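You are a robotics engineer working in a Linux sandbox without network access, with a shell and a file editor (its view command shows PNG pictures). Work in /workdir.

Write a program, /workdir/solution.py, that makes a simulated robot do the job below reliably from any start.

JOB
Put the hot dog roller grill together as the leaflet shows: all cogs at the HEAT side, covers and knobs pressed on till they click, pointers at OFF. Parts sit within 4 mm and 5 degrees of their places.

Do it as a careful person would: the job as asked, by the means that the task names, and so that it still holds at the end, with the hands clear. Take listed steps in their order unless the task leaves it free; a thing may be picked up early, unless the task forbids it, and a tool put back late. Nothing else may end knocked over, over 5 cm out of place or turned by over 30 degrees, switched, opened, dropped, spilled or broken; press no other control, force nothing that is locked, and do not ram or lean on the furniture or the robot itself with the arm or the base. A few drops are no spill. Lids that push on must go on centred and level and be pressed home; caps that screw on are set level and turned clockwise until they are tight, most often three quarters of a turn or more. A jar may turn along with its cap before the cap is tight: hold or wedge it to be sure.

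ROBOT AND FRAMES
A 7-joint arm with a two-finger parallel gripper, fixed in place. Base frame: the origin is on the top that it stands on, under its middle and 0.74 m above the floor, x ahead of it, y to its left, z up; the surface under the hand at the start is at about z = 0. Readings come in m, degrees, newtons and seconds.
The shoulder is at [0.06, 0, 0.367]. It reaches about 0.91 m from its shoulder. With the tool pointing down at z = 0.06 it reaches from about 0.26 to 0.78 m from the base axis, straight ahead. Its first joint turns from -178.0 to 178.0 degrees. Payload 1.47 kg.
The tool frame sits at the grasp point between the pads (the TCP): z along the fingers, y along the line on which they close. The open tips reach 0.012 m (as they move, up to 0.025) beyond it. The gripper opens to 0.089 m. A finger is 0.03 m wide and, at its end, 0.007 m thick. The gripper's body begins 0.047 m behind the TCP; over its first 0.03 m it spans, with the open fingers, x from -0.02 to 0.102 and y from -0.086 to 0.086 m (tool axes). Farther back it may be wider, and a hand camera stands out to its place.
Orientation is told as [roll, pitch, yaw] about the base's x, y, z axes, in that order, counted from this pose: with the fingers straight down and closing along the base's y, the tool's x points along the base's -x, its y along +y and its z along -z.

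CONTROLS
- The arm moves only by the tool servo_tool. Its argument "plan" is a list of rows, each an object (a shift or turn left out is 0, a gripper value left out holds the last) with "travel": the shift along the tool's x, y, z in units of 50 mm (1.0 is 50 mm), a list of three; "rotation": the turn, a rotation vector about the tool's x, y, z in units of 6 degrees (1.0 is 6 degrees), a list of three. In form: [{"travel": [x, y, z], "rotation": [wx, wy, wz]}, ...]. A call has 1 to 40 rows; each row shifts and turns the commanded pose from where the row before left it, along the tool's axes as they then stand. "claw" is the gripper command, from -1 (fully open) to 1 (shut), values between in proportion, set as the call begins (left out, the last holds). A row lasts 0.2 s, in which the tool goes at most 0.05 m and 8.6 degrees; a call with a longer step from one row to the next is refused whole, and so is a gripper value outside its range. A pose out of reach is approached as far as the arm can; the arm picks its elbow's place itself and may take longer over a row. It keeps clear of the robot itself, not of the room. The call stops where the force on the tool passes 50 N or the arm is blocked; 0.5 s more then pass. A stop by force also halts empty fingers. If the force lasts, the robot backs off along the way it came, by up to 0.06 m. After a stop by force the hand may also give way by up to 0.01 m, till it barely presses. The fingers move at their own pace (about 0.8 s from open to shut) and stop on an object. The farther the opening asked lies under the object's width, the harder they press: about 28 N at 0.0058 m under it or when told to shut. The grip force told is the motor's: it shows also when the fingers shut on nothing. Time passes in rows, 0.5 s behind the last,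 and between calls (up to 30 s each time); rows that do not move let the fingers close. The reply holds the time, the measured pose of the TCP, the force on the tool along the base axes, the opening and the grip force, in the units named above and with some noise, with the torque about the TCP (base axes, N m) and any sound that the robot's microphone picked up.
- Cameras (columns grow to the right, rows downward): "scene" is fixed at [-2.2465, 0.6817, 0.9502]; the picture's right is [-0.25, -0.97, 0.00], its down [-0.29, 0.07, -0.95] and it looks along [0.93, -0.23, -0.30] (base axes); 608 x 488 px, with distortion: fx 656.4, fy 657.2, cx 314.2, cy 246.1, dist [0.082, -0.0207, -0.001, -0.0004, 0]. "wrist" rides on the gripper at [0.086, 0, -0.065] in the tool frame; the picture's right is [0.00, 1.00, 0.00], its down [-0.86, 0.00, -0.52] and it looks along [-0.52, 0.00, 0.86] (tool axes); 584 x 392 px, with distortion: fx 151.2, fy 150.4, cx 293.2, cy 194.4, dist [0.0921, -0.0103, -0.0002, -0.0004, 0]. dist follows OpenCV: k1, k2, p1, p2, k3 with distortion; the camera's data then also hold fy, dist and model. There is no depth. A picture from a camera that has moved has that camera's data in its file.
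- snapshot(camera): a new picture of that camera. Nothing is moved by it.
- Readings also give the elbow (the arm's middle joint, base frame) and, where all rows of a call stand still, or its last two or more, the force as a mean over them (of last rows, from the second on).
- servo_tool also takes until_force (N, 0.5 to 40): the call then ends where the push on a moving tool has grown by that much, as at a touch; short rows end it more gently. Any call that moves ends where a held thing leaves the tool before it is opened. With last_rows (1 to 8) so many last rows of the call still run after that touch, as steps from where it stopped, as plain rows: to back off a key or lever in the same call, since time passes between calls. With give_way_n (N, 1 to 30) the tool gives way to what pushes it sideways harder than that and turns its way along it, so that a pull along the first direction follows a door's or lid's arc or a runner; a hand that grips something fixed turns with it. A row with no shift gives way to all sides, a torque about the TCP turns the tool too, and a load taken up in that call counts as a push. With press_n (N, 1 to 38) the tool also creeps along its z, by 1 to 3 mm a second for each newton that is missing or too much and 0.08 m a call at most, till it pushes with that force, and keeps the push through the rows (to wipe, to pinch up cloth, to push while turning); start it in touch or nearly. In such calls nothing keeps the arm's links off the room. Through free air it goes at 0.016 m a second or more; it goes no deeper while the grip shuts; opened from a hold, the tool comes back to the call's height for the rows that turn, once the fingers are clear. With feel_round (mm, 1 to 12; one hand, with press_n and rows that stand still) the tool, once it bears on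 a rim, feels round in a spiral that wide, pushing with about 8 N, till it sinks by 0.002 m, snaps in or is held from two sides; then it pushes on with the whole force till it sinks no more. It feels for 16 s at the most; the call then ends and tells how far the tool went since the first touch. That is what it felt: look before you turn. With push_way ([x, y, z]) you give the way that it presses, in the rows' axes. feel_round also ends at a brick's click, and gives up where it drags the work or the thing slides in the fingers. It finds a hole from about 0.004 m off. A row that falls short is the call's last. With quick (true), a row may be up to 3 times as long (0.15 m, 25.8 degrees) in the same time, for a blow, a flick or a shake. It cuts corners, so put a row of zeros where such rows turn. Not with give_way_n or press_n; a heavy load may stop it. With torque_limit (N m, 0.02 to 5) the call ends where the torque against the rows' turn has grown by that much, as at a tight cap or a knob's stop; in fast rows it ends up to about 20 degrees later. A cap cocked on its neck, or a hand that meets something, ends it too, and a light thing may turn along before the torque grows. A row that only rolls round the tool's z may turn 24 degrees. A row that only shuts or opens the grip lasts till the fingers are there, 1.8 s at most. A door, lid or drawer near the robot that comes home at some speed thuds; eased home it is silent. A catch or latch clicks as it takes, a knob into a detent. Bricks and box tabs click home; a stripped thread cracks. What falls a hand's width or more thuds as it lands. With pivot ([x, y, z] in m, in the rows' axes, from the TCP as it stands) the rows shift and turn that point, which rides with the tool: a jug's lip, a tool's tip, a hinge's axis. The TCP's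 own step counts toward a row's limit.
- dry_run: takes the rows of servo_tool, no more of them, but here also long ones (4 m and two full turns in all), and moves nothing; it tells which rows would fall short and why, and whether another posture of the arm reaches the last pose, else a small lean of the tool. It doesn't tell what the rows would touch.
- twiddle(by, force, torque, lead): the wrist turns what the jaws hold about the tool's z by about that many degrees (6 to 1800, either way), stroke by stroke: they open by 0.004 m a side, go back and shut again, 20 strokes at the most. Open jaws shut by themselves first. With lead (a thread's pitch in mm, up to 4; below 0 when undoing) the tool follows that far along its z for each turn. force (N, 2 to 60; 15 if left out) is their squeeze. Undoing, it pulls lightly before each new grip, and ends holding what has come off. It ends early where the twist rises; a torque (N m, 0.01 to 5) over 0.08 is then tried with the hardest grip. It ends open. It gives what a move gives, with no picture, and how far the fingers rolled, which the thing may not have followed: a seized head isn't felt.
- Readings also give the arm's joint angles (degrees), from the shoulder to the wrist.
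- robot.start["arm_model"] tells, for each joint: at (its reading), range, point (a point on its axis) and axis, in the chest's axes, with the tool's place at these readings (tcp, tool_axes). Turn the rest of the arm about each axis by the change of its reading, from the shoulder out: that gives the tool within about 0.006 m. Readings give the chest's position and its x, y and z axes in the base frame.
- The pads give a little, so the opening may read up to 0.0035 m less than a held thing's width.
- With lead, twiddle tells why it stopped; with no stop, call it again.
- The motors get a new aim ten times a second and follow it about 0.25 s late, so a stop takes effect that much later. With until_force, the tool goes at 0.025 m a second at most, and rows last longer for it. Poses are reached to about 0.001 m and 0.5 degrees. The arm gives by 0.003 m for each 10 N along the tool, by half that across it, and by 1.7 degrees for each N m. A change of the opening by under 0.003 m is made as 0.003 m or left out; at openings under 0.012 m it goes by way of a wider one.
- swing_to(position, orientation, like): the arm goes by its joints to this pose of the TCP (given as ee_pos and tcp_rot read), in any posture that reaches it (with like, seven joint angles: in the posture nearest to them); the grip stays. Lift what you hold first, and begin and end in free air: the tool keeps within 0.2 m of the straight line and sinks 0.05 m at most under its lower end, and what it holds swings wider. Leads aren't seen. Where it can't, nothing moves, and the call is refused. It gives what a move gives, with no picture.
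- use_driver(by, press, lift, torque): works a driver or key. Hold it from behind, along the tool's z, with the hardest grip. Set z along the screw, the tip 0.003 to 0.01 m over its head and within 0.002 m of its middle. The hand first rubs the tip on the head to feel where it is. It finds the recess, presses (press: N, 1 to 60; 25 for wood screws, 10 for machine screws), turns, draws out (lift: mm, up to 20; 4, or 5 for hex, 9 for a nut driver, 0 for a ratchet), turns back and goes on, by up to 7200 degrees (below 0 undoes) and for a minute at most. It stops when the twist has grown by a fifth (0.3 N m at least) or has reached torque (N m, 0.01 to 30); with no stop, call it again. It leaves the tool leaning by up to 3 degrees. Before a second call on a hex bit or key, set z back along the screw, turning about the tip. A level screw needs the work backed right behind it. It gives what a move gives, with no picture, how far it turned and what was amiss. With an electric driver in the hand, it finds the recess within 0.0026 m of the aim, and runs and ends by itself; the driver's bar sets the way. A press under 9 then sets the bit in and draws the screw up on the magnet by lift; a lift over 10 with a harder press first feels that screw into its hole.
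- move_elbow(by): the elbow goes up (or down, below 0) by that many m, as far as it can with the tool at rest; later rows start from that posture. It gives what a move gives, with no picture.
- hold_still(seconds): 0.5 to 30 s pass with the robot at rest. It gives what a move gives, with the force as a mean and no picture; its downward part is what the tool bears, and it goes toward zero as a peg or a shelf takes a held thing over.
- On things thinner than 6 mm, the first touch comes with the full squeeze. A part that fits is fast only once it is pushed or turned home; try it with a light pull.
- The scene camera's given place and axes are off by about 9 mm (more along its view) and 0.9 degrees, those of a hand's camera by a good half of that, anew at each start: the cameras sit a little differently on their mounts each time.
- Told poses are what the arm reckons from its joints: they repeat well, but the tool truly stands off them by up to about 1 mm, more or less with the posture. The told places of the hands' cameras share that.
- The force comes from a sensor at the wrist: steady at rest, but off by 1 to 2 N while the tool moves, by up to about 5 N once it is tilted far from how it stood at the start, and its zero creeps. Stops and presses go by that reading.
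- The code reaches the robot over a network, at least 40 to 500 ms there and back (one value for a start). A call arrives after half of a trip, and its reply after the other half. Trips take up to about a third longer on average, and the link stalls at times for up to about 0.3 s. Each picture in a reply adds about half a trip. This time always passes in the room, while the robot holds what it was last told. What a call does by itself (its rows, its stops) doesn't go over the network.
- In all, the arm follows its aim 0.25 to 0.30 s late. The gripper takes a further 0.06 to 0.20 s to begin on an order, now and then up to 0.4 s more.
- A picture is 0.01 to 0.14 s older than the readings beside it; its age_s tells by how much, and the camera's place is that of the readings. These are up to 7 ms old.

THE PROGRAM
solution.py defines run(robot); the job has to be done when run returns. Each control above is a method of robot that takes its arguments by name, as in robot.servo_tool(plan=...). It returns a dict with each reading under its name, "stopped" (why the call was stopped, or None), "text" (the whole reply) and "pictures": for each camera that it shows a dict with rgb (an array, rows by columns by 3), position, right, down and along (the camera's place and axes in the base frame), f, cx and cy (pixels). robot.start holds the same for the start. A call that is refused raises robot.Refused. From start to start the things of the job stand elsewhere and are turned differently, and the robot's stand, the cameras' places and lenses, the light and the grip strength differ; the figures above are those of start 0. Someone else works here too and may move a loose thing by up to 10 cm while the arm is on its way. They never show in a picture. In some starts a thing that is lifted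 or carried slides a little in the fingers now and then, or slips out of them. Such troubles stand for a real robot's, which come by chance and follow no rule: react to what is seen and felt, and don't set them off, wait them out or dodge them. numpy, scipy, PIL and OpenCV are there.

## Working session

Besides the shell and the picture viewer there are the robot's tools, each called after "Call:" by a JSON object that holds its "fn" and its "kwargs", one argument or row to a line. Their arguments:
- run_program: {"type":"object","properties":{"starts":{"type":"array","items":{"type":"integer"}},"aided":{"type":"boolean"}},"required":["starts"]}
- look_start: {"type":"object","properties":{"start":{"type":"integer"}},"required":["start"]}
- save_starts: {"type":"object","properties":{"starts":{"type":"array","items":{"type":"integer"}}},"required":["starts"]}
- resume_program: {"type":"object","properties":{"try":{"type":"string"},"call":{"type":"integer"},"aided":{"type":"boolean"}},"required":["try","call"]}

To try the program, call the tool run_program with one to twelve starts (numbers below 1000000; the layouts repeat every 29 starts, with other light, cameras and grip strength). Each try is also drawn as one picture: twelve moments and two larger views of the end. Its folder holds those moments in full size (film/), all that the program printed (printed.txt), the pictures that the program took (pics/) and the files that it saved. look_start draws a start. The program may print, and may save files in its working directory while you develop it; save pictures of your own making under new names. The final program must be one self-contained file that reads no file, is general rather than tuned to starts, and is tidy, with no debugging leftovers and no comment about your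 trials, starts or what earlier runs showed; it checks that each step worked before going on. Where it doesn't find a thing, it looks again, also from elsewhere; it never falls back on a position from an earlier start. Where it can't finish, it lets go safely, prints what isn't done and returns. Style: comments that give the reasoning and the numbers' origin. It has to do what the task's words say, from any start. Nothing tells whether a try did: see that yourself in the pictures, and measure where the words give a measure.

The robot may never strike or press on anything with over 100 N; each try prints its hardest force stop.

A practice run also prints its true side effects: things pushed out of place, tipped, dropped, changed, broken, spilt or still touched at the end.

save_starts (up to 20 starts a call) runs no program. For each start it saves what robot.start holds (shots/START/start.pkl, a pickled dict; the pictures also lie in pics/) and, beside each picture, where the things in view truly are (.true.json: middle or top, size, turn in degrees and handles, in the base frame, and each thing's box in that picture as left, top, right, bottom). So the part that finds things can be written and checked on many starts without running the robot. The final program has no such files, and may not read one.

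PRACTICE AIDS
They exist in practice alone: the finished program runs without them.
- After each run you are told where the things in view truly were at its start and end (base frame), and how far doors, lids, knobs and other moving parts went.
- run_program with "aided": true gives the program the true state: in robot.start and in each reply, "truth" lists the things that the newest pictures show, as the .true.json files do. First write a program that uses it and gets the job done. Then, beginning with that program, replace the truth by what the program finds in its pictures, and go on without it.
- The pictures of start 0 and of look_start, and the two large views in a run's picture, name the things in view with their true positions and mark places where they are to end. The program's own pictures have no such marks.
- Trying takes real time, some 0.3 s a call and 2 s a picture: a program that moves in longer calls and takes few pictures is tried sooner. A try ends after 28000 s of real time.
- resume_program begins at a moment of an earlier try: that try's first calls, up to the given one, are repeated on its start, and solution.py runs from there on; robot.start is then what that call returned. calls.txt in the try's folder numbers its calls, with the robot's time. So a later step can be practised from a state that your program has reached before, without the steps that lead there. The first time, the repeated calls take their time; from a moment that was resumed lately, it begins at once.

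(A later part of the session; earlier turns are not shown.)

```bash
cd /workdir && cat src/c_models.py
```

```text
# ---------------------------------------------------------------- the grill
# Its frame: on the table under its middle, x toward SPEED, y toward the rear.
# All sizes (mm) were measured in calibrated pictures from the wrist camera.

GRILL_WALLS = [box((s * 105, s * 134), (-73, 133), (0, 99)) for s in (-1, 1)]
GRILL_BODY = box((-135, 135), (-134, 134), (0, 50))
# The walls with their steel bearing blocks, and the pins for the covers.
GRILL_SOLIDS = ([GRILL_BODY] + [box((s * 102, s * 135), (-74, 134), (0, 100)) for s in (-1, 1)]
                + [box((x - 4, x + 4), (y - 4, y + 4), (100, 109))
                   for x in (-120, 120) for y in (-62, 122)])


def grill_edges(to_camera):
    """Borders of the red paint, which lies to the left of each edge."""
    x, y, _ = inv(to_camera)[:3, 3] / MM
    edges = [[(-100, -77, 50.4), (100, -77, 50.4)],         # the cream panel
             [(126, -130.9, 50.4), (-126, -130.9, 50.4)]]
    if y < 125:                                             # the floor's rear edge
        edges.append([(100, 133.2, 48.7), (-100, 133.2, 48.7)])
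    for s in (-1, 1):
        side = [[(128, -80, 50.4), (128, -128, 50.4)]]      # the panel's end
        # steel beside red on the wall's top, between the slots
        side += [[(120.3, k + 9, 100.2), (120.3, k - 9, 100.2)] for k in (-24, 12, 48, 84)]
        if s * x < 125:                                     # outer edges, as outlines only
            side += [[(134.3, -130, 48.7), (134.3, -80, 48.7)],
                     [(134.6, -70, 100.2), (134.6, 130, 100.2)]]
        edges += list((np.array(side) * [s, 1, 1])[:, ::s])
    return [('green', np.array(edges, float) * MM, 3 * MM, GRILL_WALLS)]


# ---------------------------------------------------------------- the parts
# A part's frame has its origin in the middle of its underside (a roller's on its
# axis) and x along its length (a knob's along its pointer, a roller's away from its cog).

DOWN = np.diag([-1.0, 1.0, -1.0, 1.0])      # the tool at orientation [0, 0, 0]
TIP = 0.025         # the tips' reach beyond the TCP at openings of up to 40 mm


def pinch(x, y, z, pitch):
    """The tool with its tips at a point (mm), closing along y, its camera toward -x.
    A pitch (degrees) above 0 raises the camera."""
    return frame(x * MM, y * MM, z * MM) @ tilt(about_y=pitch) @ frame(z=TIP) @ DOWN


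def corner_drop(pitch):
    """How much lower (mm) a pitch brings the corner of a 30 mm wide finger."""
    return 15 * abs(np.sin(np.radians(pitch)))


def along_x(radius, x0, x1):
    """Corners of a cylinder (mm) round the x axis."""
    return np.vstack([ring(radius, x, n=24) for x in (x0, x1)])[:, [2, 0, 1]]


class Part:
    """What all kinds of parts share. Each kind gives:
    size        its footprint (m), and bulk, a box round it;
    rest        the height of its origin on the maps, and heights, where it may truly lie;
    top         the height over its origin at which fingertips can press on it;
    width       what the fingers hold; opening and release, how far they open to take it and
                to let it go;
    hover       how far over its place it is sure to be free, and seated, how far down it must
                get to have found its pins, slots or guides;
    grasps()    (tool pose in its frame, cost);
    likenesses  turns after which it looks the same;
    edges(M)    its model for fit(); likely is the least share of good edges that it shows;
    ranges      where search() looks for it, and slips and slide, how it can move in the fingers.
    """
    rest, heights = 0.0, (0.0,)
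    black, clicks, sag = False, False, 0.0
    likely = 0.7
    ranges = {0: (10, 2), 1: (8, 2), 5: (3, 1.5)}
    likenesses = [np.eye(4)]

    def middle(self, pose):
        return apply(pose, self.bulk.mean(0))

    def layer(self, ground):
        return ground.solid * (ground.dark if self.black else 1 - ground.red)

    def guesses(self, pose, views, screens):
        """Full poses for a footprint that was found on a map."""
        return [pose]

    def contour(self, to_camera):
        return self.edges(to_camera)

    def plausible(self, pose, views, screens):
        return True

    def refine(self, pose, views, screens):
        return pose

    def in_hand(self, view, pose, screens):
        """Its pose in the fingers, in which it can slide but not move across."""
        pose = search([view], self.edges, pose, self.slips, screens, view.tool)[0]
        return fit([view], self.edges, pose, self.slide, screens=screens, axes=view.tool)

    def as_fitted(self, view, pose, screens):
        """Where it is after it was let go at a pose on the grill; None if that can't be seen."""
        return pose


class Pan(Part):
    name = 'drip pan'
    size, bulk = (0.16, 0.16), box((-80, 80), (-80, 80), (0, 18))
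    yaws = np.arange(0, 90, 5)
    width, opening, release = 0.003, 0.024, 0.014
    hover, seated, top = 0.03, 0.009, 0.001
    slips, slide = {}, (1, 0, 0, 0, 0, 0)
    sag, likely = 0.02, 0.6
    likenesses = [frame(yaw=a) for a in (0, 90, 180, 270)]
    # The outside of the wall mirrors its surroundings, so the rim makes the outline.
    rim = np.vstack([ring(9, 18, 71 * sx, 71 * sy, n=16)[4 * k + np.arange(5) - 16]
                     for k, (sx, sy) in enumerate([(1, 1), (-1, 1), (-1, -1), (1, -1)])])

    coarse = {0: (60, 4), 1: (60, 4), 5: (20, 4)}
    fine = {0: (6, 3), 1: (6, 3), 2: (15, 5), 3: (12, 4), 4: (12, 4)}

    def edges(self, to_camera):
        return [('tint', loop(self.rim), 3 * MM, [])]

    def seeds(self, spot, views, screens):
        leans = [(0, 0), (20, 0), (-20, 0), (0, 20), (0, -20)]
        return [spot @ frame(yaw=yaw) @ tilt(*lean) for yaw in (0, 45) for lean in leans]

    def in_hand(self, view, pose, screens):
        # Its far side sags, and comes level again when it is set down.
        far = [(view.tool, box((-200, 200), (s * 70, s * 200), (-30, 80))) for s in (-1, 1)]
        return super().in_hand(view, pose, screens + far)

    def as_fitted(self, view, pose, screens):
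        pose, share = locate(self, [view], pose, screens, height=2)
        return pose if share > 0.6 else None

    def grasps(self):
        # By the middle of a wall, with the tips just higher than the 4 mm guides.
        return [(frame(0, 0.0785, 0, spin) @ pinch(0, 0, 5.5 + corner_drop(pitch), pitch), 0)
                for spin in (0, 180) for pitch in (0, -12, 12)]


class Roller(Part):
    name = 'roller'
    size, bulk = (0.2, 0.023), box((-119, 119), (-13, 13), (-13, 13))
    yaws = np.arange(0, 180, 4)
    rest, heights = 0.019, (0.0135, 0.024)      # on the table, in the cradle
    likely = 0.4
    ranges = {0: (15, 2.5), 1: (8, 2), 5: (4, 2)}
    coarse = {1: (4, 4), 2: (8, 8), 4: (45, 3), 5: (10, 2)}
    fine = {0: (9, 3), 1: (4, 2), 2: (9, 3), 4: (4, 2), 5: (2, 1)}
    width, opening, release = 0.023, 0.036, 0.028
    hover, seated, top = 0.034, 0.008, 0.0115
    likenesses = [tilt(about_x=a) for a in range(-35, 36, 5)]
    # The barrel's radius is 11.5 mm and the axles' 4, but their flanks mirror the table.
    barrel, cog = along_x(10, -90, 99), along_x(15.3, -101, -90)
    axles = [along_x(3.2, 100, 117), along_x(3.2, -117, -101)]
    barrel_box, cog_box = box((-89, 99), (-9, 9), (-9, 9)), box((-103, -88), (-13, 13), (-13, 13))

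    def edges(self, to_camera):
        groups = [('tint', outline(self.barrel, to_camera), 3 * MM, [self.cog_box]),
                  ('red', outline(self.cog, to_camera), 1.5 * MM, [self.barrel_box])]
        roots = [box((-103, 102), (-11, 11), (-11, 11))]
        return groups + [('tint', outline(a, to_camera), 1.5 * MM, roots) for a in self.axles]

    def contour(self, to_camera):
        steel = [along_x(11.5, -90, 100), along_x(4, 100, 118), along_x(4, -118, -101)]
        roots = [box((-103, 102), (-11, 11), (-11, 11))]
        return [self.edges(to_camera)[1]] + [('any', outline(part, to_camera), 3 * MM, own)
                                             for part, own in zip(steel, ([self.cog_box], roots, roots))]

    def seeds(self, spot, views, screens):
        return [spot @ frame(yaw=yaw) @ frame(0.0955) for yaw in range(0, 360, 20)]

    def layer(self, ground):
        return super().layer(ground) * (1 - 0.5 * ground.dark)

    def guesses(self, pose, views, screens):
        return [pose, pose @ frame(yaw=180)]

    @staticmethod
    def crest(view, pose, xs, radius=11.5):
        """Points across the side that faces a camera, at places (mm) along the axis."""
        facing = np.radians(heading(apply(inv(pose), view.eye[:3, 3])[1:]) + np.arange(-45, 46, 5))
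        return apply(pose, MM * np.array(
            [[(x, radius * np.cos(a), radius * np.sin(a)) for a in facing] for x in xs]))

    def plausible(self, pose, views, screens):
        """The cog has about 0.4 of the barrel's brightness beside it, the plain end all of it."""
        right = []
        for xs in ((-96, -83), (94, 83)):
            crests = [(view, self.crest(view, pose, xs)) for view in views]
            light = [v.read('red', P).mean(1) for v, P in crests if v.sees(P, screens).all()]
            if light:
                right.append((np.divide(*np.sum(light, 0)) < 0.67) == (xs[0] < 0))
        return bool(right) and all(right)

    def as_fitted(self, view, pose, screens):
        return next((T for T in self.guesses(pose, [view], screens)
                     if self.plausible(T, [view], screens)), None)

    def in_hand(self, view, pose, screens):
        """Along the barrel the picture stays the same, up to its chamfer or the cog, one of
        which is under the camera. Unlike outlines, that needs no plain background."""
        outward = np.sign(apply(inv(pose), view.eye[:3, 3])[0])
        s = np.arange(-7, 7, 0.1)
        light = view.read('red', self.crest(view, pose, outward * (s + (99.6 if outward > 0 else 89.3))))
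        change = abs(gaussian_filter1d(light, 3, axis=0, order=1, mode='nearest')).mean(1)
        # There it changes by over 30 levels a millimetre, and before that by under 10.
        peaks = (change > 1.6) & (change >= np.roll(change, -1))
        return pose @ frame(outward * s[peaks.argmax()] * MM), float(peaks.any())

    def grasps(self):
        # Off the middle, which brings the near end under the camera.
        return [(frame(yaw=spin) @ pinch(-off, 0, -depth, pitch), 7 - depth + (off - 16) / 6)
                for spin in (0, 180) for pitch in (0, -10, 12, 24) for depth in (7, 4) for off in (16, 28)]


class Cover(Part):
    name = 'bearing cover'
    size, bulk = (0.208, 0.03), box((-104, 104), (-15, 15), (0, 16))
    yaws = np.arange(0, 180, 4)
    black = clicks = True
    width, opening, release = 0.03, 0.044, 0.04
    hover, seated, top = 0.018, 0.007, 0.016
    slips, slide = {0: (8, 1), 2: (4, 2), 4: (6, 1)}, (2, 0.3, 2, 0, 1.5, 0.3)
    likenesses = [np.eye(4), frame(yaw=180)]
    coarse = {1: (9, 3), 2: (14, 7), 4: (30, 5), 5: (10, 2.5)}
    fine = {0: (100, 5), 1: (3, 3), 2: (6, 6), 3: (45, 15), 4: (4, 4), 5: (2, 2)}
    holes = np.vstack([loop(ring(4.4, 16, x, n=16)) for x in (-92, 92)])

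    def edges(self, to_camera):
        return [('red', outline(corners(self.bulk), to_camera), 3 * MM, []),
                ('red', self.holes, 3 * MM, [])]

    def seeds(self, spot, views, screens):
        return [spot @ frame(z=-0.008, yaw=yaw) for yaw in range(0, 180, 20)]

    def grasps(self):
        # The tips stay 5 mm over its underside, clear of the cogs.
        return [(pinch(-14, 0, 5 + corner_drop(pitch), pitch), 0) for pitch in (0, -10, 10, 20)]


class Knob(Part):
    name = 'control knob'
    size, bulk = (0.028, 0.028), box((-16, 16), (-16, 16), (0, 20))
    yaws = np.array([0])
    ranges = {0: (8, 2), 1: (8, 2)}
    coarse = {0: (8, 2), 1: (8, 2), 2: (16, 4)}
    fine = {2: (4, 2), 3: (20, 10), 4: (20, 10)}
    black = clicks = True
    width, opening, release = 0.03, 0.044, 0.04
    hover, seated, top = 0.05, 0.007, 0.02
    body = np.vstack([ring(15.5, 0), ring(13.7, 20)])
    # The pointer is lighter than what is round it, so its edges run clockwise.
    bar = filled(box((0.3, 12.7), (-1.3, 1.3), (20.4, 20.4)), 0.6 * MM)[::2]
    pointer = loop(np.array([(0, 1.6, 20), (13, 1.6, 20), (13, -1.6, 20), (0, -1.6, 20)]) * MM)

    def shape(self, to_camera):
        return [('red', outline(self.body, to_camera), 2 * MM, [])]

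    def edges(self, to_camera):
        facing = inv(to_camera)[2, 3] > 0.04
        return self.shape(to_camera) + [('red', self.pointer, 2 * MM, [])] * int(facing)

    def lie(self, x, y, floor, yaw, lean):
        """Its pose on a floor, with its middle over x, y and its top leaning toward yaw."""
        pose = frame(x, y, 0, yaw) @ tilt(about_y=lean) @ frame(z=-0.01)
        return raised(pose, floor - apply(pose, self.body)[:, 2].min())

    def guesses(self, pose, views, screens):
        """Upright, with the pointer along the lightest ray on the top. After a fall it may
        stand on its head, or lie on its side, where its taper adds 5 degrees."""
        place = *self.middle(pose)[:2], apply(pose, self.body)[:, 2].min()
        pose = search(views, self.shape, self.lie(*place, 0, 0), {0: (10, 1.5), 1: (10, 1.5)}, screens)[0]
        pose = fit(views, self.shape, pose, (2, 2, 0, 0, 0, 0), screens=screens)[0]
        rays = apply(pose, [ring(r, 20, n=120) for r in (5, 7, 9, 11)])
        light = sum(v.read('red', rays).mean(0) for v in views if v.sees(rays, screens).all())
        yield pose @ frame(yaw=3 * np.argmax(light))
        yield self.lie(*place, 0, 180)
        for yaw in range(0, 360, 30):
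            yield self.lie(*place, yaw, 95)

    def seeds(self, spot, views, screens):
        pose = search(views, self.shape, raised(spot, -0.01), self.coarse, screens)[0]
        return self.guesses(pose, views, screens)

    def pointing(self, view, pose):
        """How many degrees the pointer is turned from a pose, and the share of the top's
        contrast that this explains. Blur skews the short bar in a slanted view, so a
        blurred bar is fitted to the pixels."""
        mask = np.zeros(view.rgb.shape[:2], np.uint8)
        cv2.fillConvexPoly(mask, view.pixels(apply(pose, ring(11.5, 20))).round().astype(np.int32), 1)
        at, light = np.argwhere(mask)[:, ::-1], view.channels['red'][mask > 0]

        def misfit(p):
            x, y, yaw, blur = p
            uv = view.pixels(apply(pose @ frame(x * MM, y * MM, 0, yaw), self.bar))
            bar = np.exp(-((at[:, None] - uv) ** 2).sum(-1) / (2 * blur ** 2)).sum(1)
            A = np.c_[bar, np.ones(len(at)), at - at.mean(0)]
            return A @ np.linalg.lstsq(A, light, rcond=None)[0] - light

        best = least_squares(misfit, [0, 0, 0, 1.0], x_scale=[1, 1, 5, 0.3])
        return best.x[2], 1 - best.fun.var() / light.var()

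    def turns(self, pose, views, screens):
        """The pointer's turn from a pose in each view that shows it well."""
        top = apply(pose, ring(13, 20.5))
        fits = [self.pointing(v, pose) for v in views if v.sees(top, screens).all()]
        return [turn for turn, explained in fits if explained > 0.83]

    def plausible(self, pose, views, screens):
        return not upright(pose) or bool(self.turns(pose, views, screens))

    def refine(self, pose, views, screens):
        turns = upright(pose) and self.turns(pose, views, screens)
        return pose @ frame(yaw=np.mean(turns)) if turns else pose

    def in_hand(self, view, pose, screens):
        """It slides mainly by turning. From this side its pointer reads only to 3 degrees."""
        turned = self.refine(pose, [view], screens)
        return turned if apart(pose, turned)[1] > 3.5 else pose, 1.0

    def as_fitted(self, view, pose, screens):
        found, share = locate(self, [view], pose, screens)
        print('    fitted', round(share, 2), np.round(self.turns(found, [view], screens), 1))  # DEV
        return self.refine(found, [view], screens) if upright(found) and share > 0.4 else None

    def layer(self, ground):
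        """Dark patches that are no longer than a knob seen at a slant."""
        dark = ground.dark.astype(np.float32)
        n = int(0.07 / ground.cell)
        y, x = np.mgrid[-n:n + 1, -n:n + 1] / n
        lines = [(abs(x * np.sin(a) - y * np.cos(a)) < 0.6 / n) & (np.hypot(x, y) < 0.5)
                 for a in np.arange(12) * np.pi / 12]
        long = [cv2.morphologyEx(dark, cv2.MORPH_OPEN, k.astype(np.uint8)) for k in lines]
        return dark - np.max(long, 0)

    def grasps(self):
        return [(frame(yaw=spin) @ pinch(0, 0, max(z, 2.5 + corner_drop(pitch)), pitch), z / 4)
                for spin in range(0, 360, 5) for pitch in (0, -6, -12, -15, -17, -19, 10, 20, 30)
                for z in ((0, 11) if pitch < 0 else (0,))]


PAN, ROLLER, COVER, KNOB = Pan(), Roller(), Cover(), Knob()


def upright(pose):
    return pose[2, 2] > 0.75


def locate(kind, views, pose, screens, height=0):
    """Settle a part that lies within a centimetre of a pose. Its height is taken as known
    within so many mm: views from one side can't tell it."""
    best = pose, 0.0
    ranges = {**kind.ranges, 2: (height, 5)}
    for guess in kind.guesses(pose, views, screens):
        level = frame(*kind.middle(guess), heading(guess[:, 0]))
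        guess = search(views, kind.edges, guess, ranges, screens, level)[0]
        guess, share = fit(views, kind.edges, guess, (5, 5, height, 0, 0, 5), screens=screens, axes=level)
        # A fallen part shows no mark, so it counts for less.
        share -= 0 if upright(guess) else 0.1
        if share > best[1] and kind.plausible(guess, views, screens):
            best = guess, share
            if share > 0.75 and upright(guess):
                break
    return best


def solidity(kind, pose, ground):
    """How solid the middle of a part's footprint is on a map."""
    core = filled(np.outer([-0.3, 0.3], [*kind.size, 0]), 0.005)
    return ground.read(np.where(ground.seen, ground.solid, 1), kind.middle(pose) + core @ pose[:3, :3].T).mean()


def detect(kind, views, ground, screens):
    """Poses of the parts of a kind that lie on a map, with their shares of good edges."""
    found = []
    for x, y, yaw in ground.match(kind.layer(ground), *kind.size, kind.yaws, 12):
        pose = frame(x, y, kind.rest, yaw)
        marks = apply(pose, filled(kind.bulk, 0.02))
        near = sorted((v for v in views if v.sees(marks, screens).mean() > 0.55),
                      key=lambda v: np.linalg.norm(v.eye[:3, 3] - pose[:3, 3]))[:3]
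        if near and solidity(kind, pose, ground) > 0.4:
            pose, share = locate(kind, near, pose, screens, 5 if kind.rest else 0)
            if kind.rest:
                pose = at_height(pose, min(kind.heights, key=lambda z: abs(z - pose[2, 3])))
            if share > kind.likely:
                found.append((pose, share))
    return sorted(found, key=lambda f: -f[1])


def locate_tilted(kind, views, pose, screens):
    """Settle a part that may lie on anything, from views on several sides."""
    level = frame(*kind.middle(pose), heading(pose[:, 0]))
    pose = search(views, kind.contour, pose, kind.fine, screens, pose @ frame(*kind.bulk.mean(0)))[0]
    pose, share = fit(views, kind.contour, pose, (5, 5, 5, 10 * kind.black + 5 * (kind is PAN), 5, 5),
                      (4, 3, 2, 1.5), screens, level)
    return pose, share * kind.plausible(pose, views, screens)


def detect_tilted(kind, views, spots, screens):
    """Like detect, for a part that has fallen onto other things near one of some frames."""
    tries = [search(views, kind.contour, seed, kind.coarse, screens, spot)
             for spot in spots for seed in kind.seeds(spot, views, screens)]
    tries.sort(key=lambda t: -t[1])
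    found = [locate_tilted(kind, views, pose, screens) for pose, _ in tries[:6]]
    return sorted(found, key=lambda f: -f[1])
```

```bash
cd /workdir && cat src/d_arm.py src/e_room.py
```

```text
# ---------------------------------------------------------------- the arm

SHOULDER = np.array([0.06, 0.0, 0.367])
# From the arm's model: shoulder to elbow, elbow to joint 6, joint 6 to the tool's
# axis, and from there to the TCP.
UPPER_ARM, FOREARM, CRANK, HAND = 0.2977, 0.3512, 0.076, 0.247
OPEN = 0.0888
STILL = {'travel': [0, 0, 0]}


class Trouble(Exception):
    """A step did not go as planned; the caller looks again and retries."""


def polar(T):
    """Distance (m) and bearing (degrees) of a pose from the shoulder's upright."""
    v = T[:2, 3] - SHOULDER[:2]
    return np.hypot(*v), heading(v)


def hand_pose(r, bearing, z, roll=0.0, lean=0.0, side=0.0):
    """Fingers down, leaning outward and to the left (degrees). At roll 0 the camera
    is on the outer side."""
    return (frame(*SHOULDER[:2], z, bearing) @ frame(r) @ tilt(side, -lean)
            @ frame(yaw=180 - roll) @ DOWN)


def stance(T):
    """The arguments of hand_pose for a pose."""
    r, bearing = polar(T)
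    R = frame(yaw=-bearing) @ T
    x, y, z = R[:3, 2]
    lean, side = np.array([x, y]) * np.degrees(np.arccos(min(-z, 1))) / max(np.hypot(x, y), 1e-9)
    roll = -heading((tilt(-side, lean) @ R)[:, 0])
    return np.array([r, bearing, T[2, 3], roll, lean, side])


def moved(T, r, bearing, roll):
    """A pose brought to another place round the shoulder, with the tool's tilt as it is,
    so that a held part stays level."""
    return hand_pose(r, bearing, T[2, 3], roll) @ inv(hand_pose(*stance(T)[:4])) @ T


def sweep(A, B, steps=(0.02, 3, 0.02, 10, 10)):
    """Poses from A to B round the shoulder, at most so far apart in distance, bearing,
    height, roll and tilt. The roll never passes the wrist's stop at 180 degrees."""
    a, b = (np.r_[stance(T)[:4], Rotation.from_matrix(
        (inv(hand_pose(*stance(T)[:4])) @ T)[:3, :3]).as_rotvec(degrees=True)] for T in (A, B))
    s = np.linspace(a, b, int(max(abs(b - a) / np.r_[steps, steps[4], steps[4]])) + 2)
    poses = np.tile(np.eye(4), (len(s), 1, 1))
    poses[:, :3, :3] = (Rotation.from_rotvec(np.outer(s[:, 1] + 180 - s[:, 3], [0, 0, 1]), degrees=True)
                        .as_matrix() @ DOWN[:3, :3] @ Rotation.from_rotvec(s[:, 4:], degrees=True).as_matrix())
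    bearing = np.radians(s[:, 1])
    poses[:, :3, 3] = np.c_[SHOULDER[:2] + s[:, :1] * np.c_[np.cos(bearing), np.sin(bearing)], s[:, 2]]
    return poses


def wrist(T):
    """Distance from the shoulder's upright and height over the shoulder of joint 6."""
    x, y, z = T[:3, 3] - HAND * T[:3, 2] - SHOULDER
    lean = np.radians(stance(T)[4])
    return np.hypot(x, y) - CRANK * np.cos(lean), z - CRANK * np.sin(lean)


def posture(T):
    """Rough joint angles for a pose, with the elbow up. The constants are the angles
    between the links and the joints' zeros."""
    out, up = wrist(T)
    d = np.clip(np.hypot(out, up), 0.06, UPPER_ARM + FOREARM - 1e-6)
    upper = heading([up, out]) - np.degrees(np.arccos(
        (UPPER_ARM ** 2 + d ** 2 - FOREARM ** 2) / (2 * UPPER_ARM * d)))
    bend = np.degrees(np.arccos(
        (d ** 2 - UPPER_ARM ** 2 - FOREARM ** 2) / (2 * UPPER_ARM * FOREARM)))
    _, bearing, _, roll, lean, _ = stance(T)
    return np.array([bearing, upper - 10.2, 0, bend + 22.9, 0, 167.2 - lean - upper - bend, roll])


def forearm(T):
    """Points along the middle of the links from the elbow to the hand."""
    bearing, upper = np.radians(posture(T)[:2] + [0, 10.2])
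    elbow = SHOULDER + UPPER_ARM * np.array(
        [np.sin(upper) * np.cos(bearing), np.sin(upper) * np.sin(bearing), np.cos(upper)])
    return np.linspace(elbow, T[:3, 3] - HAND * T[:3, 2], 12)


class Arm:
    """The robot's controls in terms of 4 x 4 poses."""

    def __init__(self, robot):
        self.robot, self.state = robot, robot.start
        self.aim = self.tool        # the commanded pose, from which servo rows count
        self.mount = np.eye(4)      # the error of the wrist camera's mount
        self.width = None           # of what the fingers hold
        self.clicked = False        # whether a snap was heard, and no pop since

    @property
    def tool(self):
        T = np.eye(4)
        T[:3, :3] = Rotation.from_euler('xyz', self.state['tcp_rot'], degrees=True).as_matrix()
        T[:3, 3] = self.state['ee_pos']
        return T @ DOWN

    @property
    def gap(self):
        return self.state['finger_gap']

    @property
    def down(self):
        """Straight down in the tool's axes."""
        return (-self.aim[2, :3]).tolist()

    def note(self, reply, aim):
        self.state, self.aim = reply, aim
        heard = reply.get('heard') or ''
        if 'snap' in heard or 'pop' in heard:
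            self.clicked = heard.rfind('snap') > heard.rfind('pop')
        # Shut fingers that have lost their thing go on to an opening of 0.
        if self.width and self.gap < self.width / 2:
            self.width, self.aim = None, self.tool
            raise Trouble('it slipped out of the fingers')

    def look(self):
        picture = self.robot.snapshot(camera='wrist')['pictures']['wrist']
        return View(picture, self.tool, self.gap, self.mount)

    def fingers(self, gap):
        self.width = None
        self.note(self.robot.servo_tool(plan=[STILL], claw=1 - 2 * gap / OPEN), self.aim)

    def servo(self, target, step=0.03, **options):
        """Go straight at about step m a row, and come to rest. Close to the shoulder the
        arm can only fold far enough with its elbow out to one side."""
        for _ in range(2):
            self.run_rows(target, step, options)
            if not any(key.startswith('out of reach') for key in self.state):
                return
            self.aim = self.tool
            if self.state['joint angles'][3] < 170:
                break
            self.note(self.robot.move_elbow(by=-0.08), self.aim)
        raise Trouble('the arm fell short')

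    def run_rows(self, target, step, options):
        start, move = self.aim, inv(self.aim) @ target
        distance, angle = apart(start, target)
        n = int(np.clip(np.ceil(max(distance / step, angle / 7)), 1, 38))
        shift, turn = move[:3, 3], Rotation.from_matrix(move[:3, :3]).as_rotvec()
        rows = [{'travel': (Rotation.from_rotvec(-k / n * turn).apply(shift) / n / 0.05).tolist(),
                 'rotation': (np.degrees(turn) / n / 6).tolist()} for k in range(n)]
        self.note(self.robot.servo_tool(plan=rows + [STILL] * 2, **options), target)
        stopped = self.state['stopped']
        # Giving way moves the commanded pose, and in free air the tool is where that is.
        astray = distance < 0.001 if stopped else apart(self.tool, target)[0] > 0.0015
        if 'give_way_n' in options or astray:
            self.aim = self.tool
        elif stopped:
            # The commanded pose stays on the line, as far along as the tool got.
            part = apply(inv(start), self.tool[:3, 3]) @ shift / distance ** 2
            self.aim = start @ nudge(part * np.r_[shift, turn])

    def press(self, force):
        """Bear down for 2 s. The arm bends sideways as it pushes, so it gives way to the sides."""
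        self.note(self.robot.servo_tool(plan=[STILL] * 10, press_n=force, push_way=self.down,
                                        give_way_n=3), self.aim)
        self.aim = self.tool

    def swing(self, target):
        """Go by the joints. Servo moves let the elbow drift; low over the work it is
        brought back by only 15 degrees a time, so that the hand keeps its way."""
        like = posture(target)
        if min(target[2, 3], self.aim[2, 3]) < 0.28:
            drift = self.state['joint angles'] - posture(self.aim)
            like += drift * (1 - 15 / max(abs(drift[2]), 15))
        angles = Rotation.from_matrix((target @ DOWN)[:3, :3]).as_euler('xyz', degrees=True)
        self.note(self.robot.swing_to(position=target[:3, 3].tolist(), like=like.tolist(),
                                      orientation=angles.tolist()), target)
        if self.state['stopped']:
            self.aim = self.tool
            raise Trouble('the arm met something on its way')

    def glide(self, target):
        """Go round the shoulder through free air, in steps so short that a swing sags by
        under 1 cm, or half of that with a part. Swings can't fold the arm as tightly as
        the servo does."""
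        steps = (0.08, 30, 0.13, 45, 15) if self.width else (0.13, 50, 0.13, 110, 25)
        for pose in sweep(self.aim, target, steps)[1:]:
            try:
                if posture(pose)[3] < 176:
                    self.swing(pose)
                    continue
            except self.robot.Refused:
                pass
            self.servo(pose)


# ---------------------------------------------------------------- the room

BASE = np.eye(4)
# The robot's stand has a plate under which parts can lie, a foot, and the arm's column.
STAND = [box((-135, 133), (-133, 213), (70, 100)), box((-90, 90), (-90, 90), (0, 70)),
         box((2, 118), (-58, 58), (100, 440))]
# The leaflet covers 420 x 193 mm of the table; its face is 303 mm long and leans back 29 degrees.
LEAFLET_FOOT = (0.42, 0.193)
LEAFLET_FACE = frame(y=-0.0965) @ tilt(about_x=-29)
LEAFLET_BOX = box((-210, 210), (0, 150), (0, 303))


def spot_grill(views):
    """The middle of the largest patch of red within the arm's reach."""
    ground = Ground(views, table_hue(views), SHOULDER, 0.64, z=0.06, cell=0.008)
    red = cv2.blur(ground.red, (25, 25))
    return frame(*ground.points[np.unravel_index(red.argmax(), red.shape)][:2])


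def find_grill(view, seed, reach, yaws, screens=()):
    """The grill's pose within so many mm of a seed and 15 degrees of some turns of it;
    and the fit's share."""
    ranges, fits = {0: (reach, 5), 1: (reach, 5), 5: (15, 3)}, []
    for yaw in yaws:
        pose = search([view], grill_edges, seed @ frame(yaw=yaw), ranges, screens)[0]
        fits.append(fit([view], grill_edges, pose, (10, 10, 10, 0, 0, 3), (4, 3, 2, 1.5), screens))
    return max(fits, key=lambda f: f[1])


def calibrate(close, others, grill):
    """Find the camera's mount and the grill's pose from views with the wrist at several rolls."""
    seen = []
    for view in close:
        pose = search([view], grill_edges, grill, {0: (21, 3), 1: (21, 3), 2: (10, 5), 5: (2, 2)})[0]
        seen.append(fit([view], grill_edges, pose, (10, 10, 10, 0, 0, 2))[0])
    # A shift of the camera moves the grill's image by as much, in the camera's axes.
    A = np.vstack([np.c_[np.eye(3)[:, :2], -view.eye[:3, :3]] for view in close])
    x = np.linalg.lstsq(A, np.concatenate([T[:3, 3] for T in seen]), rcond=None)[0]
    close[0].mount[:] = close[0].mount @ frame(*x[2:])
    grill = frame(*x[:2], 0, heading(sum(T[:, 0] for T in seen)))
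    return fit(close + others, grill_edges, grill, (5, 5, 0, 0, 0, 2), (4, 3, 2, 1.5), calibrate=True)


class Room:
    """What is known of the table and the things on it."""

    def __init__(self, views, grill):
        self.hue = table_hue(views)
        self.grill = grill
        self.loose = []         # (kind, pose) of the parts on the table
        self.placed = []        # (kind, pose on the grill) of the parts that are in
        self.failures = []      # tool poses that did not work
        ground = self.ground = Ground(views, self.hue, (0.25, 0), 0.9)
        # The table is the rectangle round the large bare patches.
        bare = cv2.morphologyEx(ground.bare.astype(np.uint8), cv2.MORPH_OPEN, np.ones((7, 7)))
        patches = [p for p in cv2.findContours(bare, cv2.RETR_EXTERNAL, cv2.CHAIN_APPROX_NONE)[0]
                   if cv2.contourArea(p) * ground.cell ** 2 > 0.03]
        middle, size, yaw = cv2.minAreaRect(np.vstack(patches)[..., ::-1].copy())
        self.table = (frame(*ground.origin + np.multiply(middle, ground.cell), 0, yaw),
                      np.outer([-0.5, 0.5], [*np.multiply(size, ground.cell), 2]))
        # The leaflet is the one large gap in it besides the grill and the stand.
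        known = np.min([distance(ground.points * [1, 1, 0] + [0, 0, z], T, b) for T, b, z in
                        [(grill, GRILL_BODY, 0.02), (BASE, STAND[0], 0.08)]], 0) < 0.01
        gap = ~ground.bare & ~known & (distance(ground.points, *self.table) < 0.03)
        ground.seen[:] = True
        x, y, yaw = ground.match(gap, *LEAFLET_FOOT, np.arange(0, 180, 2), 1)[0]
        foot = min((frame(x, y, 0, yaw + a) for a in (0, 180)),
                   key=lambda T: apply(inv(T), grill[:3, 3])[1])
        self.leaflet = foot @ LEAFLET_FACE

    def screens(self):
        """What can hide a loose part."""
        return ([(self.grill, b) for b in GRILL_SOLIDS[:3]] + [(BASE, b) for b in STAND]
                + [(self.leaflet, LEAFLET_BOX)])

    def fitted(self):
        """The parts that are in, as (pose, box)."""
        return [(self.grill @ pose, kind.bulk) for kind, pose in self.placed]

    def lying(self, kind):
        return [pose for other, pose in self.loose if other is kind]

    def forget(self, pose):
        self.loose = [item for item in self.loose if item[1] is not pose]

    def obstacles(self):
        return (self.screens() + [(self.grill, b) for b in GRILL_SOLIDS[3:]] + self.fitted()
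                + [(pose, kind.bulk) for kind, pose in self.loose])

    def heights(self):
        """A map of how high things may be, with 16 mm to spare round them. Anywhere a small
        part may have been put, and what isn't bare may be a roller's cog in the cradle.
        The leaflet and the arm's column are too high to pass over."""
        ground = self.ground
        heights = np.where(cv2.blur(1.0 * ground.bare, (3, 3)) > 0.5, 0.022, 0.04)
        for T, b in [(self.grill, b) for b in GRILL_SOLIDS] + self.fitted() + [(BASE, STAND[0])]:
            points = apply(T, corners(b))
            outline_ = cv2.convexHull(((points[:, :2] - ground.origin) / ground.cell)[:, ::-1].round().astype(np.int32))
            heights = np.maximum(heights, cv2.fillConvexPoly(0 * heights, outline_, points[:, 2].max()))
        return cv2.dilate(heights, cv2.getStructuringElement(cv2.MORPH_ELLIPSE, (9, 9)))

    def is_taken(self, kind, pose):
        """Whether a part there would lie in something that is known already."""
        marks = apply(pose, filled(kind.bulk, 0.01))
        return np.mean(np.min([distance(marks, *o) for o in self.obstacles()], 0) < 0.004) > 0.15

    def take_stock(self, views, wanted):
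        """Bring the map and the loose parts up to date. wanted lists the kind of each part
        that isn't in yet."""
        screens = self.screens()
        low, high = (Ground(views, self.hue, (0.25, 0), 0.9, z, screens=screens) for z in (0.014, 0.022))
        self.ground.bare = np.where(low.seen, low.bare, self.ground.bare)
        known, self.loose = self.loose, []
        # Rollers come early: side by side they look like the pan, and their cogs like knobs.
        for kind in (COVER, ROLLER, PAN, KNOB):
            ground = high if kind.rest else low
            for layer in (ground.solid, ground.dark):
                layer *= distance(ground.points, *self.table) < -0.015
            found = detect(kind, views, ground, screens) if kind in wanted else []
            for p, sh in found: print('    stock', kind.name, p[:3, 3].round(3), round(heading(p[:, 0])), round(sh, 2))  # DEV
            # What these views missed stays on the list unless bare table shows in its place.
            kept = [T for other, T in known if other is kind and solidity(kind, T, ground) > 0.3]
            for pose in [T for T, _ in found] + kept:
                if len(self.lying(kind)) < wanted.count(kind) and not self.is_taken(kind, pose):
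                    self.loose.append((kind, pose))
```

```bash
cd /workdir && cat src/f_plan.py
```

```text
# ---------------------------------------------------------------- planning

first = operator.itemgetter(0)
CARRY = 0.175       # at this height of the TCP a held part clears the grill by 2 cm


def aloft(T):
    return raised(T, max(CARRY - T[2, 3], 0))


@functools.cache
def hand_points(gap):
    """Points (tool frame) through the hand, with 2 mm to spare. The fingers' last 8 mm
    are left out, which come close to what a part lies on by design."""
    half = gap / 2 / MM
    camera = apply(frame(0.086, 0, -0.065) @ tilt(about_y=-31),
                   filled(box((-19, 19), (-19, 19), (-25, 2)), 0.02))
    boxes = [box((-22, 22), (-56, 56), (-77, -45)), box((-38, 38), (-56, 56), (-200, -75)),  # body
             box((-60, 85), (-20, 20), (-124, -82)),                    # the camera's bracket
             box((-14, 14), (-55 - 0.76 * half, 55 + 0.76 * half), (-75, -33))]     # knuckles
    for s in (-1, 1):
        boxes += [box((-15, 15), (s * half, s * (half + 8)), (-5, 17)),
                  box((-16, 16), (s * half, s * (half + 16)), (-35, -5))]
    return np.vstack([camera] + [filled(b, 0.02) for b in boxes])


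def strain(T):
    """A cost for how near a pose is to the arm's limits; infinite beyond them."""
    roll, lean, side = stance(T)[3:]
    out, up = wrist(T)
    # Margins in cm to the stretched arm, and to the folded one (found by dry runs).
    margins = 100 * np.array([0.643 - np.hypot(out, up), out - 0.105])
    # Folded that tightly, the elbow goes out to the side, which uses up some of the roll.
    if abs(roll) > (160 if np.hypot(out, up) > 0.14 else 110) or margins.min() < 0:
        return np.inf
    return 2 * (roll / 160) ** 4 + np.hypot(lean, 1.5 * side) / 10 + np.sum(np.maximum(2.5 - margins, 0) ** 2) / 2


def crowding(room, poses, points, margin, but=None):
    """A cost for how far within a margin the points that ride with the tool, and the
    forearm, come to things in any of some poses; infinite if they touch."""
    points = apply(np.asarray(poses), points)
    gaps = [distance(points, T, b).min() for T, b in room.obstacles() if T is not but]
    gaps.append(distance(np.vstack([forearm(T) for T in poses]),
                         room.leaflet, LEAFLET_BOX).min() - 0.055)
    if min(gaps) < 0:
        return np.inf
    # Walls stand right behind some of the table's edges, so it goes beyond them only if it must.
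    overhang = max(1 + distance(points, *room.table).max() / 0.015, 0)
    return 4 * np.sum(np.maximum(1 - np.array(gaps) / margin, 0) ** 2) + min(4 * overhang ** 2, 25 + overhang)


def stand(room, T, gap, but=None):
    """The cost of going down to a tool pose and working there."""
    cost = strain(T)
    tips = apply(T, corners(box((-15, 15), (-7 - gap / 2 / MM, 7 + gap / 2 / MM), (25, 25))))
    if cost == np.inf or min(tips[:, 2].min(), apply(T, hand_points(gap))[:, 2].min() - 0.002) < 0.0015:
        return np.inf
    cost += sum(6 for F in room.failures if np.all(np.less(apart(F, T), (0.015, 8))))
    return cost + crowding(room, [raised(T, dz) for dz in (0, 0.04, 0.08, 0.12)],
                           hand_points(gap), 0.015, but)


def easiest(room, kind, pose, grasp, gap, but=None):
    """The cost of a grasp on a part at a pose, and the likeness of the part that suits it best."""
    return min(((stand(room, pose @ like @ grasp, gap, but), like) for like in kind.likenesses),
               key=first)


def ways_in(room, kind, goal):
    """For each grasp that can put a part at its goal: (cost, grasp, its pose on the grill)."""
    ways, stray = [], max(room.lying(kind), key=lambda T: T[2, 3], default=None)
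    for grasp, cost in kind.grasps():
        more, like = easiest(room, kind, room.grill @ goal, grasp, kind.release, stray)
        if more < np.inf:
            ways.append((cost + more, grasp, goal @ like))
    return sorted(ways, key=first)


def best_way(room, kind, pose, ways):
    """The cheapest of some ways for a part that lies at a pose, with the pick's cost added."""
    best = (np.inf, None, None)
    for cost, grasp, end in ways:
        if cost < best[0]:
            more, like = easiest(room, kind, pose, grasp, kind.opening, pose)
            best = min(best, (cost + more, like @ grasp, end @ inv(like)), key=first)
    return best


def is_free(room, kind, spot, but=None):
    """Whether there is bare table for a part at a spot, with room for the fingers."""
    patch = apply(spot, filled(kind.bulk + np.outer([-1, 1], [0.025, 0.025, 0]), 0.01))
    bare = room.ground.read(room.ground.bare.view(np.uint8), patch) > 0
    if but is not None:
        bare |= distance(patch, but, kind.bulk) < 0.015
    return bare.all() and all(distance(patch, *o).min() > 0 for o in room.obstacles() if o[0] is not but)


def free_spots(room, kind, pose):
    """Poses on bare table in easy reach, the nearest first."""
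    spots = [frame(*hand_pose(r, bearing, 0)[:2, 3], kind.heights[0], yaw)
             for r in np.arange(0.3, 0.66, 0.05) for bearing in range(-110, 111, 5)
             for yaw in range(0, 360, 30)]
    spots.sort(key=lambda T: np.linalg.norm(T[:2, 3] - pose[:2, 3]))
    return (spot for spot in spots if distance(spot[:3, 3], *room.table) < -0.12 and is_free(room, kind, spot))


def picks(room, kind, pose, but):
    """The best of the grasps that can take a part at a pose."""
    grasps = [(cost + stand(room, pose @ like @ grasp, kind.opening, but), like @ grasp)
              for grasp, cost in kind.grasps() for like in kind.likenesses]
    grasps.sort(key=first)
    return [grasp for cost, grasp in grasps if cost < grasps[0][0] + 2]


def fingertip(T, point):
    """The tool as it is turned in T, with the lowest edge of its shut fingers at a point."""
    edge = -0.015 * np.clip(T[2, 0] / 0.1, -1, 1)
    return shifted(T, point - apply(T, [edge, 0, TIP]))


# What to do with a part: 'fit' it, 'park' it on the table, or 'drag' it there.
Move = collections.namedtuple('Move', 'how grasp end')


def way_round(room, kind, pose, ways):
    """For a part that can't go in as it lies: a spot from which it can."""
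    grasps = picks(room, kind, pose, pose)
    for bound in (6, np.inf):
        for spot in free_spots(room, kind, pose) if grasps else ():
            grasp = next((g for g in grasps if stand(room, spot @ g, kind.opening, pose) < bound), None)
            if grasp is not None and best_way(room, kind, spot, ways)[0] < ways[0][0] + bound:
                return Move('park', grasp, spot)


def way_up(room, pose):
    """For a knob that has fallen over: take it with the hand pitched one way and set it down
    pitched the other. It drops upright from 45 degrees; from its head that takes two goes."""
    middle, fallen = KNOB.middle(pose), np.degrees(np.arccos(max(pose[2, 2], -1)))
    sides = range(0, 360, 15) if fallen > 150 else [heading(pose[:, 2])]
    options = []
    # The camera limits the pitch to -30 degrees, the wrist to 55.
    for side, sign, pitch in itertools.product(sides, (1, -1), (-30, -15, 0, 15, 35, 55)):
        # The tips reach 8 mm past its middle, and stay over what it lies on.
        tool = frame(*middle, side + 90 + 90 * sign) @ pinch(0, 0, 0, pitch) @ frame(z=0.008)
        lowest = middle[2] - 0.008 * np.cos(np.radians(pitch)) - corner_drop(pitch) * MM
        tool = raised(tool, max(apply(pose, KNOB.body)[:, 2].min() + 0.0025 - lowest, 0))
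        last = np.clip(pitch + sign * fallen, -30, 55)
        left = fallen - abs(last - pitch)
        cost = stand(room, tool, KNOB.opening, pose) + left / 10 + 10 * (left > 42)
        options.append((cost, inv(pose) @ tool, last))
    cost, grasp, last = min(options, key=first)
    for spot in free_spots(room, KNOB, pose) if cost < np.inf else ():
        r, bearing = polar(spot)
        end = hand_pose(r, bearing, 0, 0, last) @ inv(grasp)
        end = shifted(end, spot[:3, 3] - KNOB.middle(end))
        end = raised(end, -min(apply(end, KNOB.body)[:, 2].min(),
                               apply(end @ grasp, [[-0.015, 0, TIP], [0.015, 0, TIP]])[:, 2].min() - 0.002))
        if (last < 0 or r > 0.48) and stand(room, end @ grasp, KNOB.opening, pose) < 9:
            return Move('park', grasp, end)


def way_to_drag(room, kind, pose):
    """For a part that the fingers can't get round, too far out or too close to something:
    they press on its top and slide it to where they can. A lean lengthens their reach."""
    r, bearing = polar(pose)
    top = kind.middle(pose) + [0, 0, kind.top - kind.bulk.mean(0)[2]]
    tools = [fingertip(hand_pose(r, bearing, 0, roll, lean), top)
             for lean in (0, 15, 25, 35, 45) for roll in ((0,) if lean else (0, -90, 90))]
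    for length, turn in itertools.product((0.05, 0.09, 0.13, 0.17), sorted(range(-165, 181, 15), key=abs)):
        by = -length * frame(yaw=bearing + turn)[:3, 0]
        end = shifted(pose, by)
        swept = apply(np.linspace(pose, end, 6), filled(kind.bulk, 0.02))
        if polar(end)[0] > 0.7 or any(distance(swept, *o).min() < 0 for o in room.obstacles() if o[0] is not pose):
            continue
        cost, tool = min(((stand(room, T, 0, pose) + stand(room, shifted(T, by), 0, pose), T) for T in tools),
                         key=first)
        if cost < 15 and (not upright(pose) or picks(room, kind, end, pose)):
            return Move('drag', inv(pose) @ tool, end)


def next_move(room, kind, pose, ways):
    if upright(pose):
        cost, grasp, end = best_way(room, kind, pose, ways)
        move = Move('fit', grasp, end) if cost < np.inf else way_round(room, kind, pose, ways)
    else:
        move = way_up(room, pose)
    move = move or way_to_drag(room, kind, pose)
    if not move:
        raise Trouble('the fingers cannot get at it')
    return move


def vantages(room, view, points, height, count, variant):
    """Hand poses that between them show the most of some points, from near by and more than
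    once. Each variant has other poses to choose from."""
    poses = [hand_pose(r + 0.033 * (variant % 3), bearing + 5 * variant % 12, height, roll + 20 * (variant % 4))
             for r in np.arange(0.2, 0.61, 0.1) for bearing in range(-120, 120, 12) for roll in (-120, -30, 60)]
    screens = room.screens() + room.fitted()
    merit = np.array([v.sees(points, screens) * ramp(np.linalg.norm(points - v.eye[:3, 3], axis=1), 2.4 * height, height)
                      for v in map(view.imagined, poses)])
    need, chosen = np.ones(len(points)), []
    while len(chosen) < count and merit.any():
        k = np.argmax(merit @ need)
        if strain(poses[k]) + crowding(room, [poses[k]], hand_points(OPEN), 0.03) < 3:
            chosen.append(poses[k])
            need *= 1 - 0.9 * merit[k]
        merit[k] = 0
    return sorted(chosen, key=lambda T: polar(T)[1])


def best_route(room, routes, points):
    """Of some (cost, waypoints), the waypoints that are cheapest with crowding added."""
    best, least = None, np.inf
    for cost, way in sorted(routes, key=first):
        if cost < least:
            poses = np.vstack([sweep(*leg) for leg in itertools.pairwise(way)])
            cost += crowding(room, poses, points, 0.02)
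            if cost < least and all(strain(T) < np.inf for T in poses):
                best, least = way, cost
    return best


def high_routes(A, B):
    """The direct way at carrying height or above, and ways by an arc nearer to the robot
    or higher up."""
    A, B = aloft(A), aloft(B)
    yield 0, [A, B]
    for r, z in itertools.product((0.45, 0.36, 0.28), (CARRY, 0.24, 0.34)):
        arc = [hand_pose(r, s[1], z, s[3]) for s in (stance(A), stance(B))]
        yield 0.5 + 10 * (z - CARRY), [A, *arc, B]


def low_routes(room, A, B, points, load):
    """Ways for a part, whose points are the load, that keep low and over bare table for as
    long as they can, so that little harm is done if it slips."""
    heights = room.heights()
    a, b = stance(A), stance(B)
    vias = itertools.product(np.arange(0.25, 0.66, 0.1), np.linspace(a[1], b[1], 5), (a[3], b[3]))
    for corners_ in [[A, B]] + [[A, moved(B, *via), B] for via in vias]:
        legs = [sweep(*leg) for leg in itertools.pairwise(corners_)]
        poses = np.vstack(legs)
        at = apply(poses, points)
        needed = poses[:, 2, 3] + (room.ground.read(heights, at) + 0.015 - at[..., 2]).max(1)
        # It goes up only once, just before it has to.
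        low, high = max(needed[0], A[2, 3]), max(needed.max(), A[2, 3], B[2, 3])
        k = np.argmax(np.append(needed[1:] > low + 0.004, True))
        ends = np.cumsum([len(leg) for leg in legs]) - 1
        way = ([at_height(poses[i], low) for i in [0, *ends[ends < k], k]]
               + [at_height(poses[i], high) for i in [k, *ends[ends > k]]])
        at = apply(poses, load)
        travel = np.linalg.norm(np.diff(at, axis=0), axis=-1).mean(1)
        under = room.ground.read(heights, at[1:]).mean(1) - heights.min()
        yield 5 * np.sum(travel * (1 + 60 * under + (np.arange(len(travel)) >= k))), way
```

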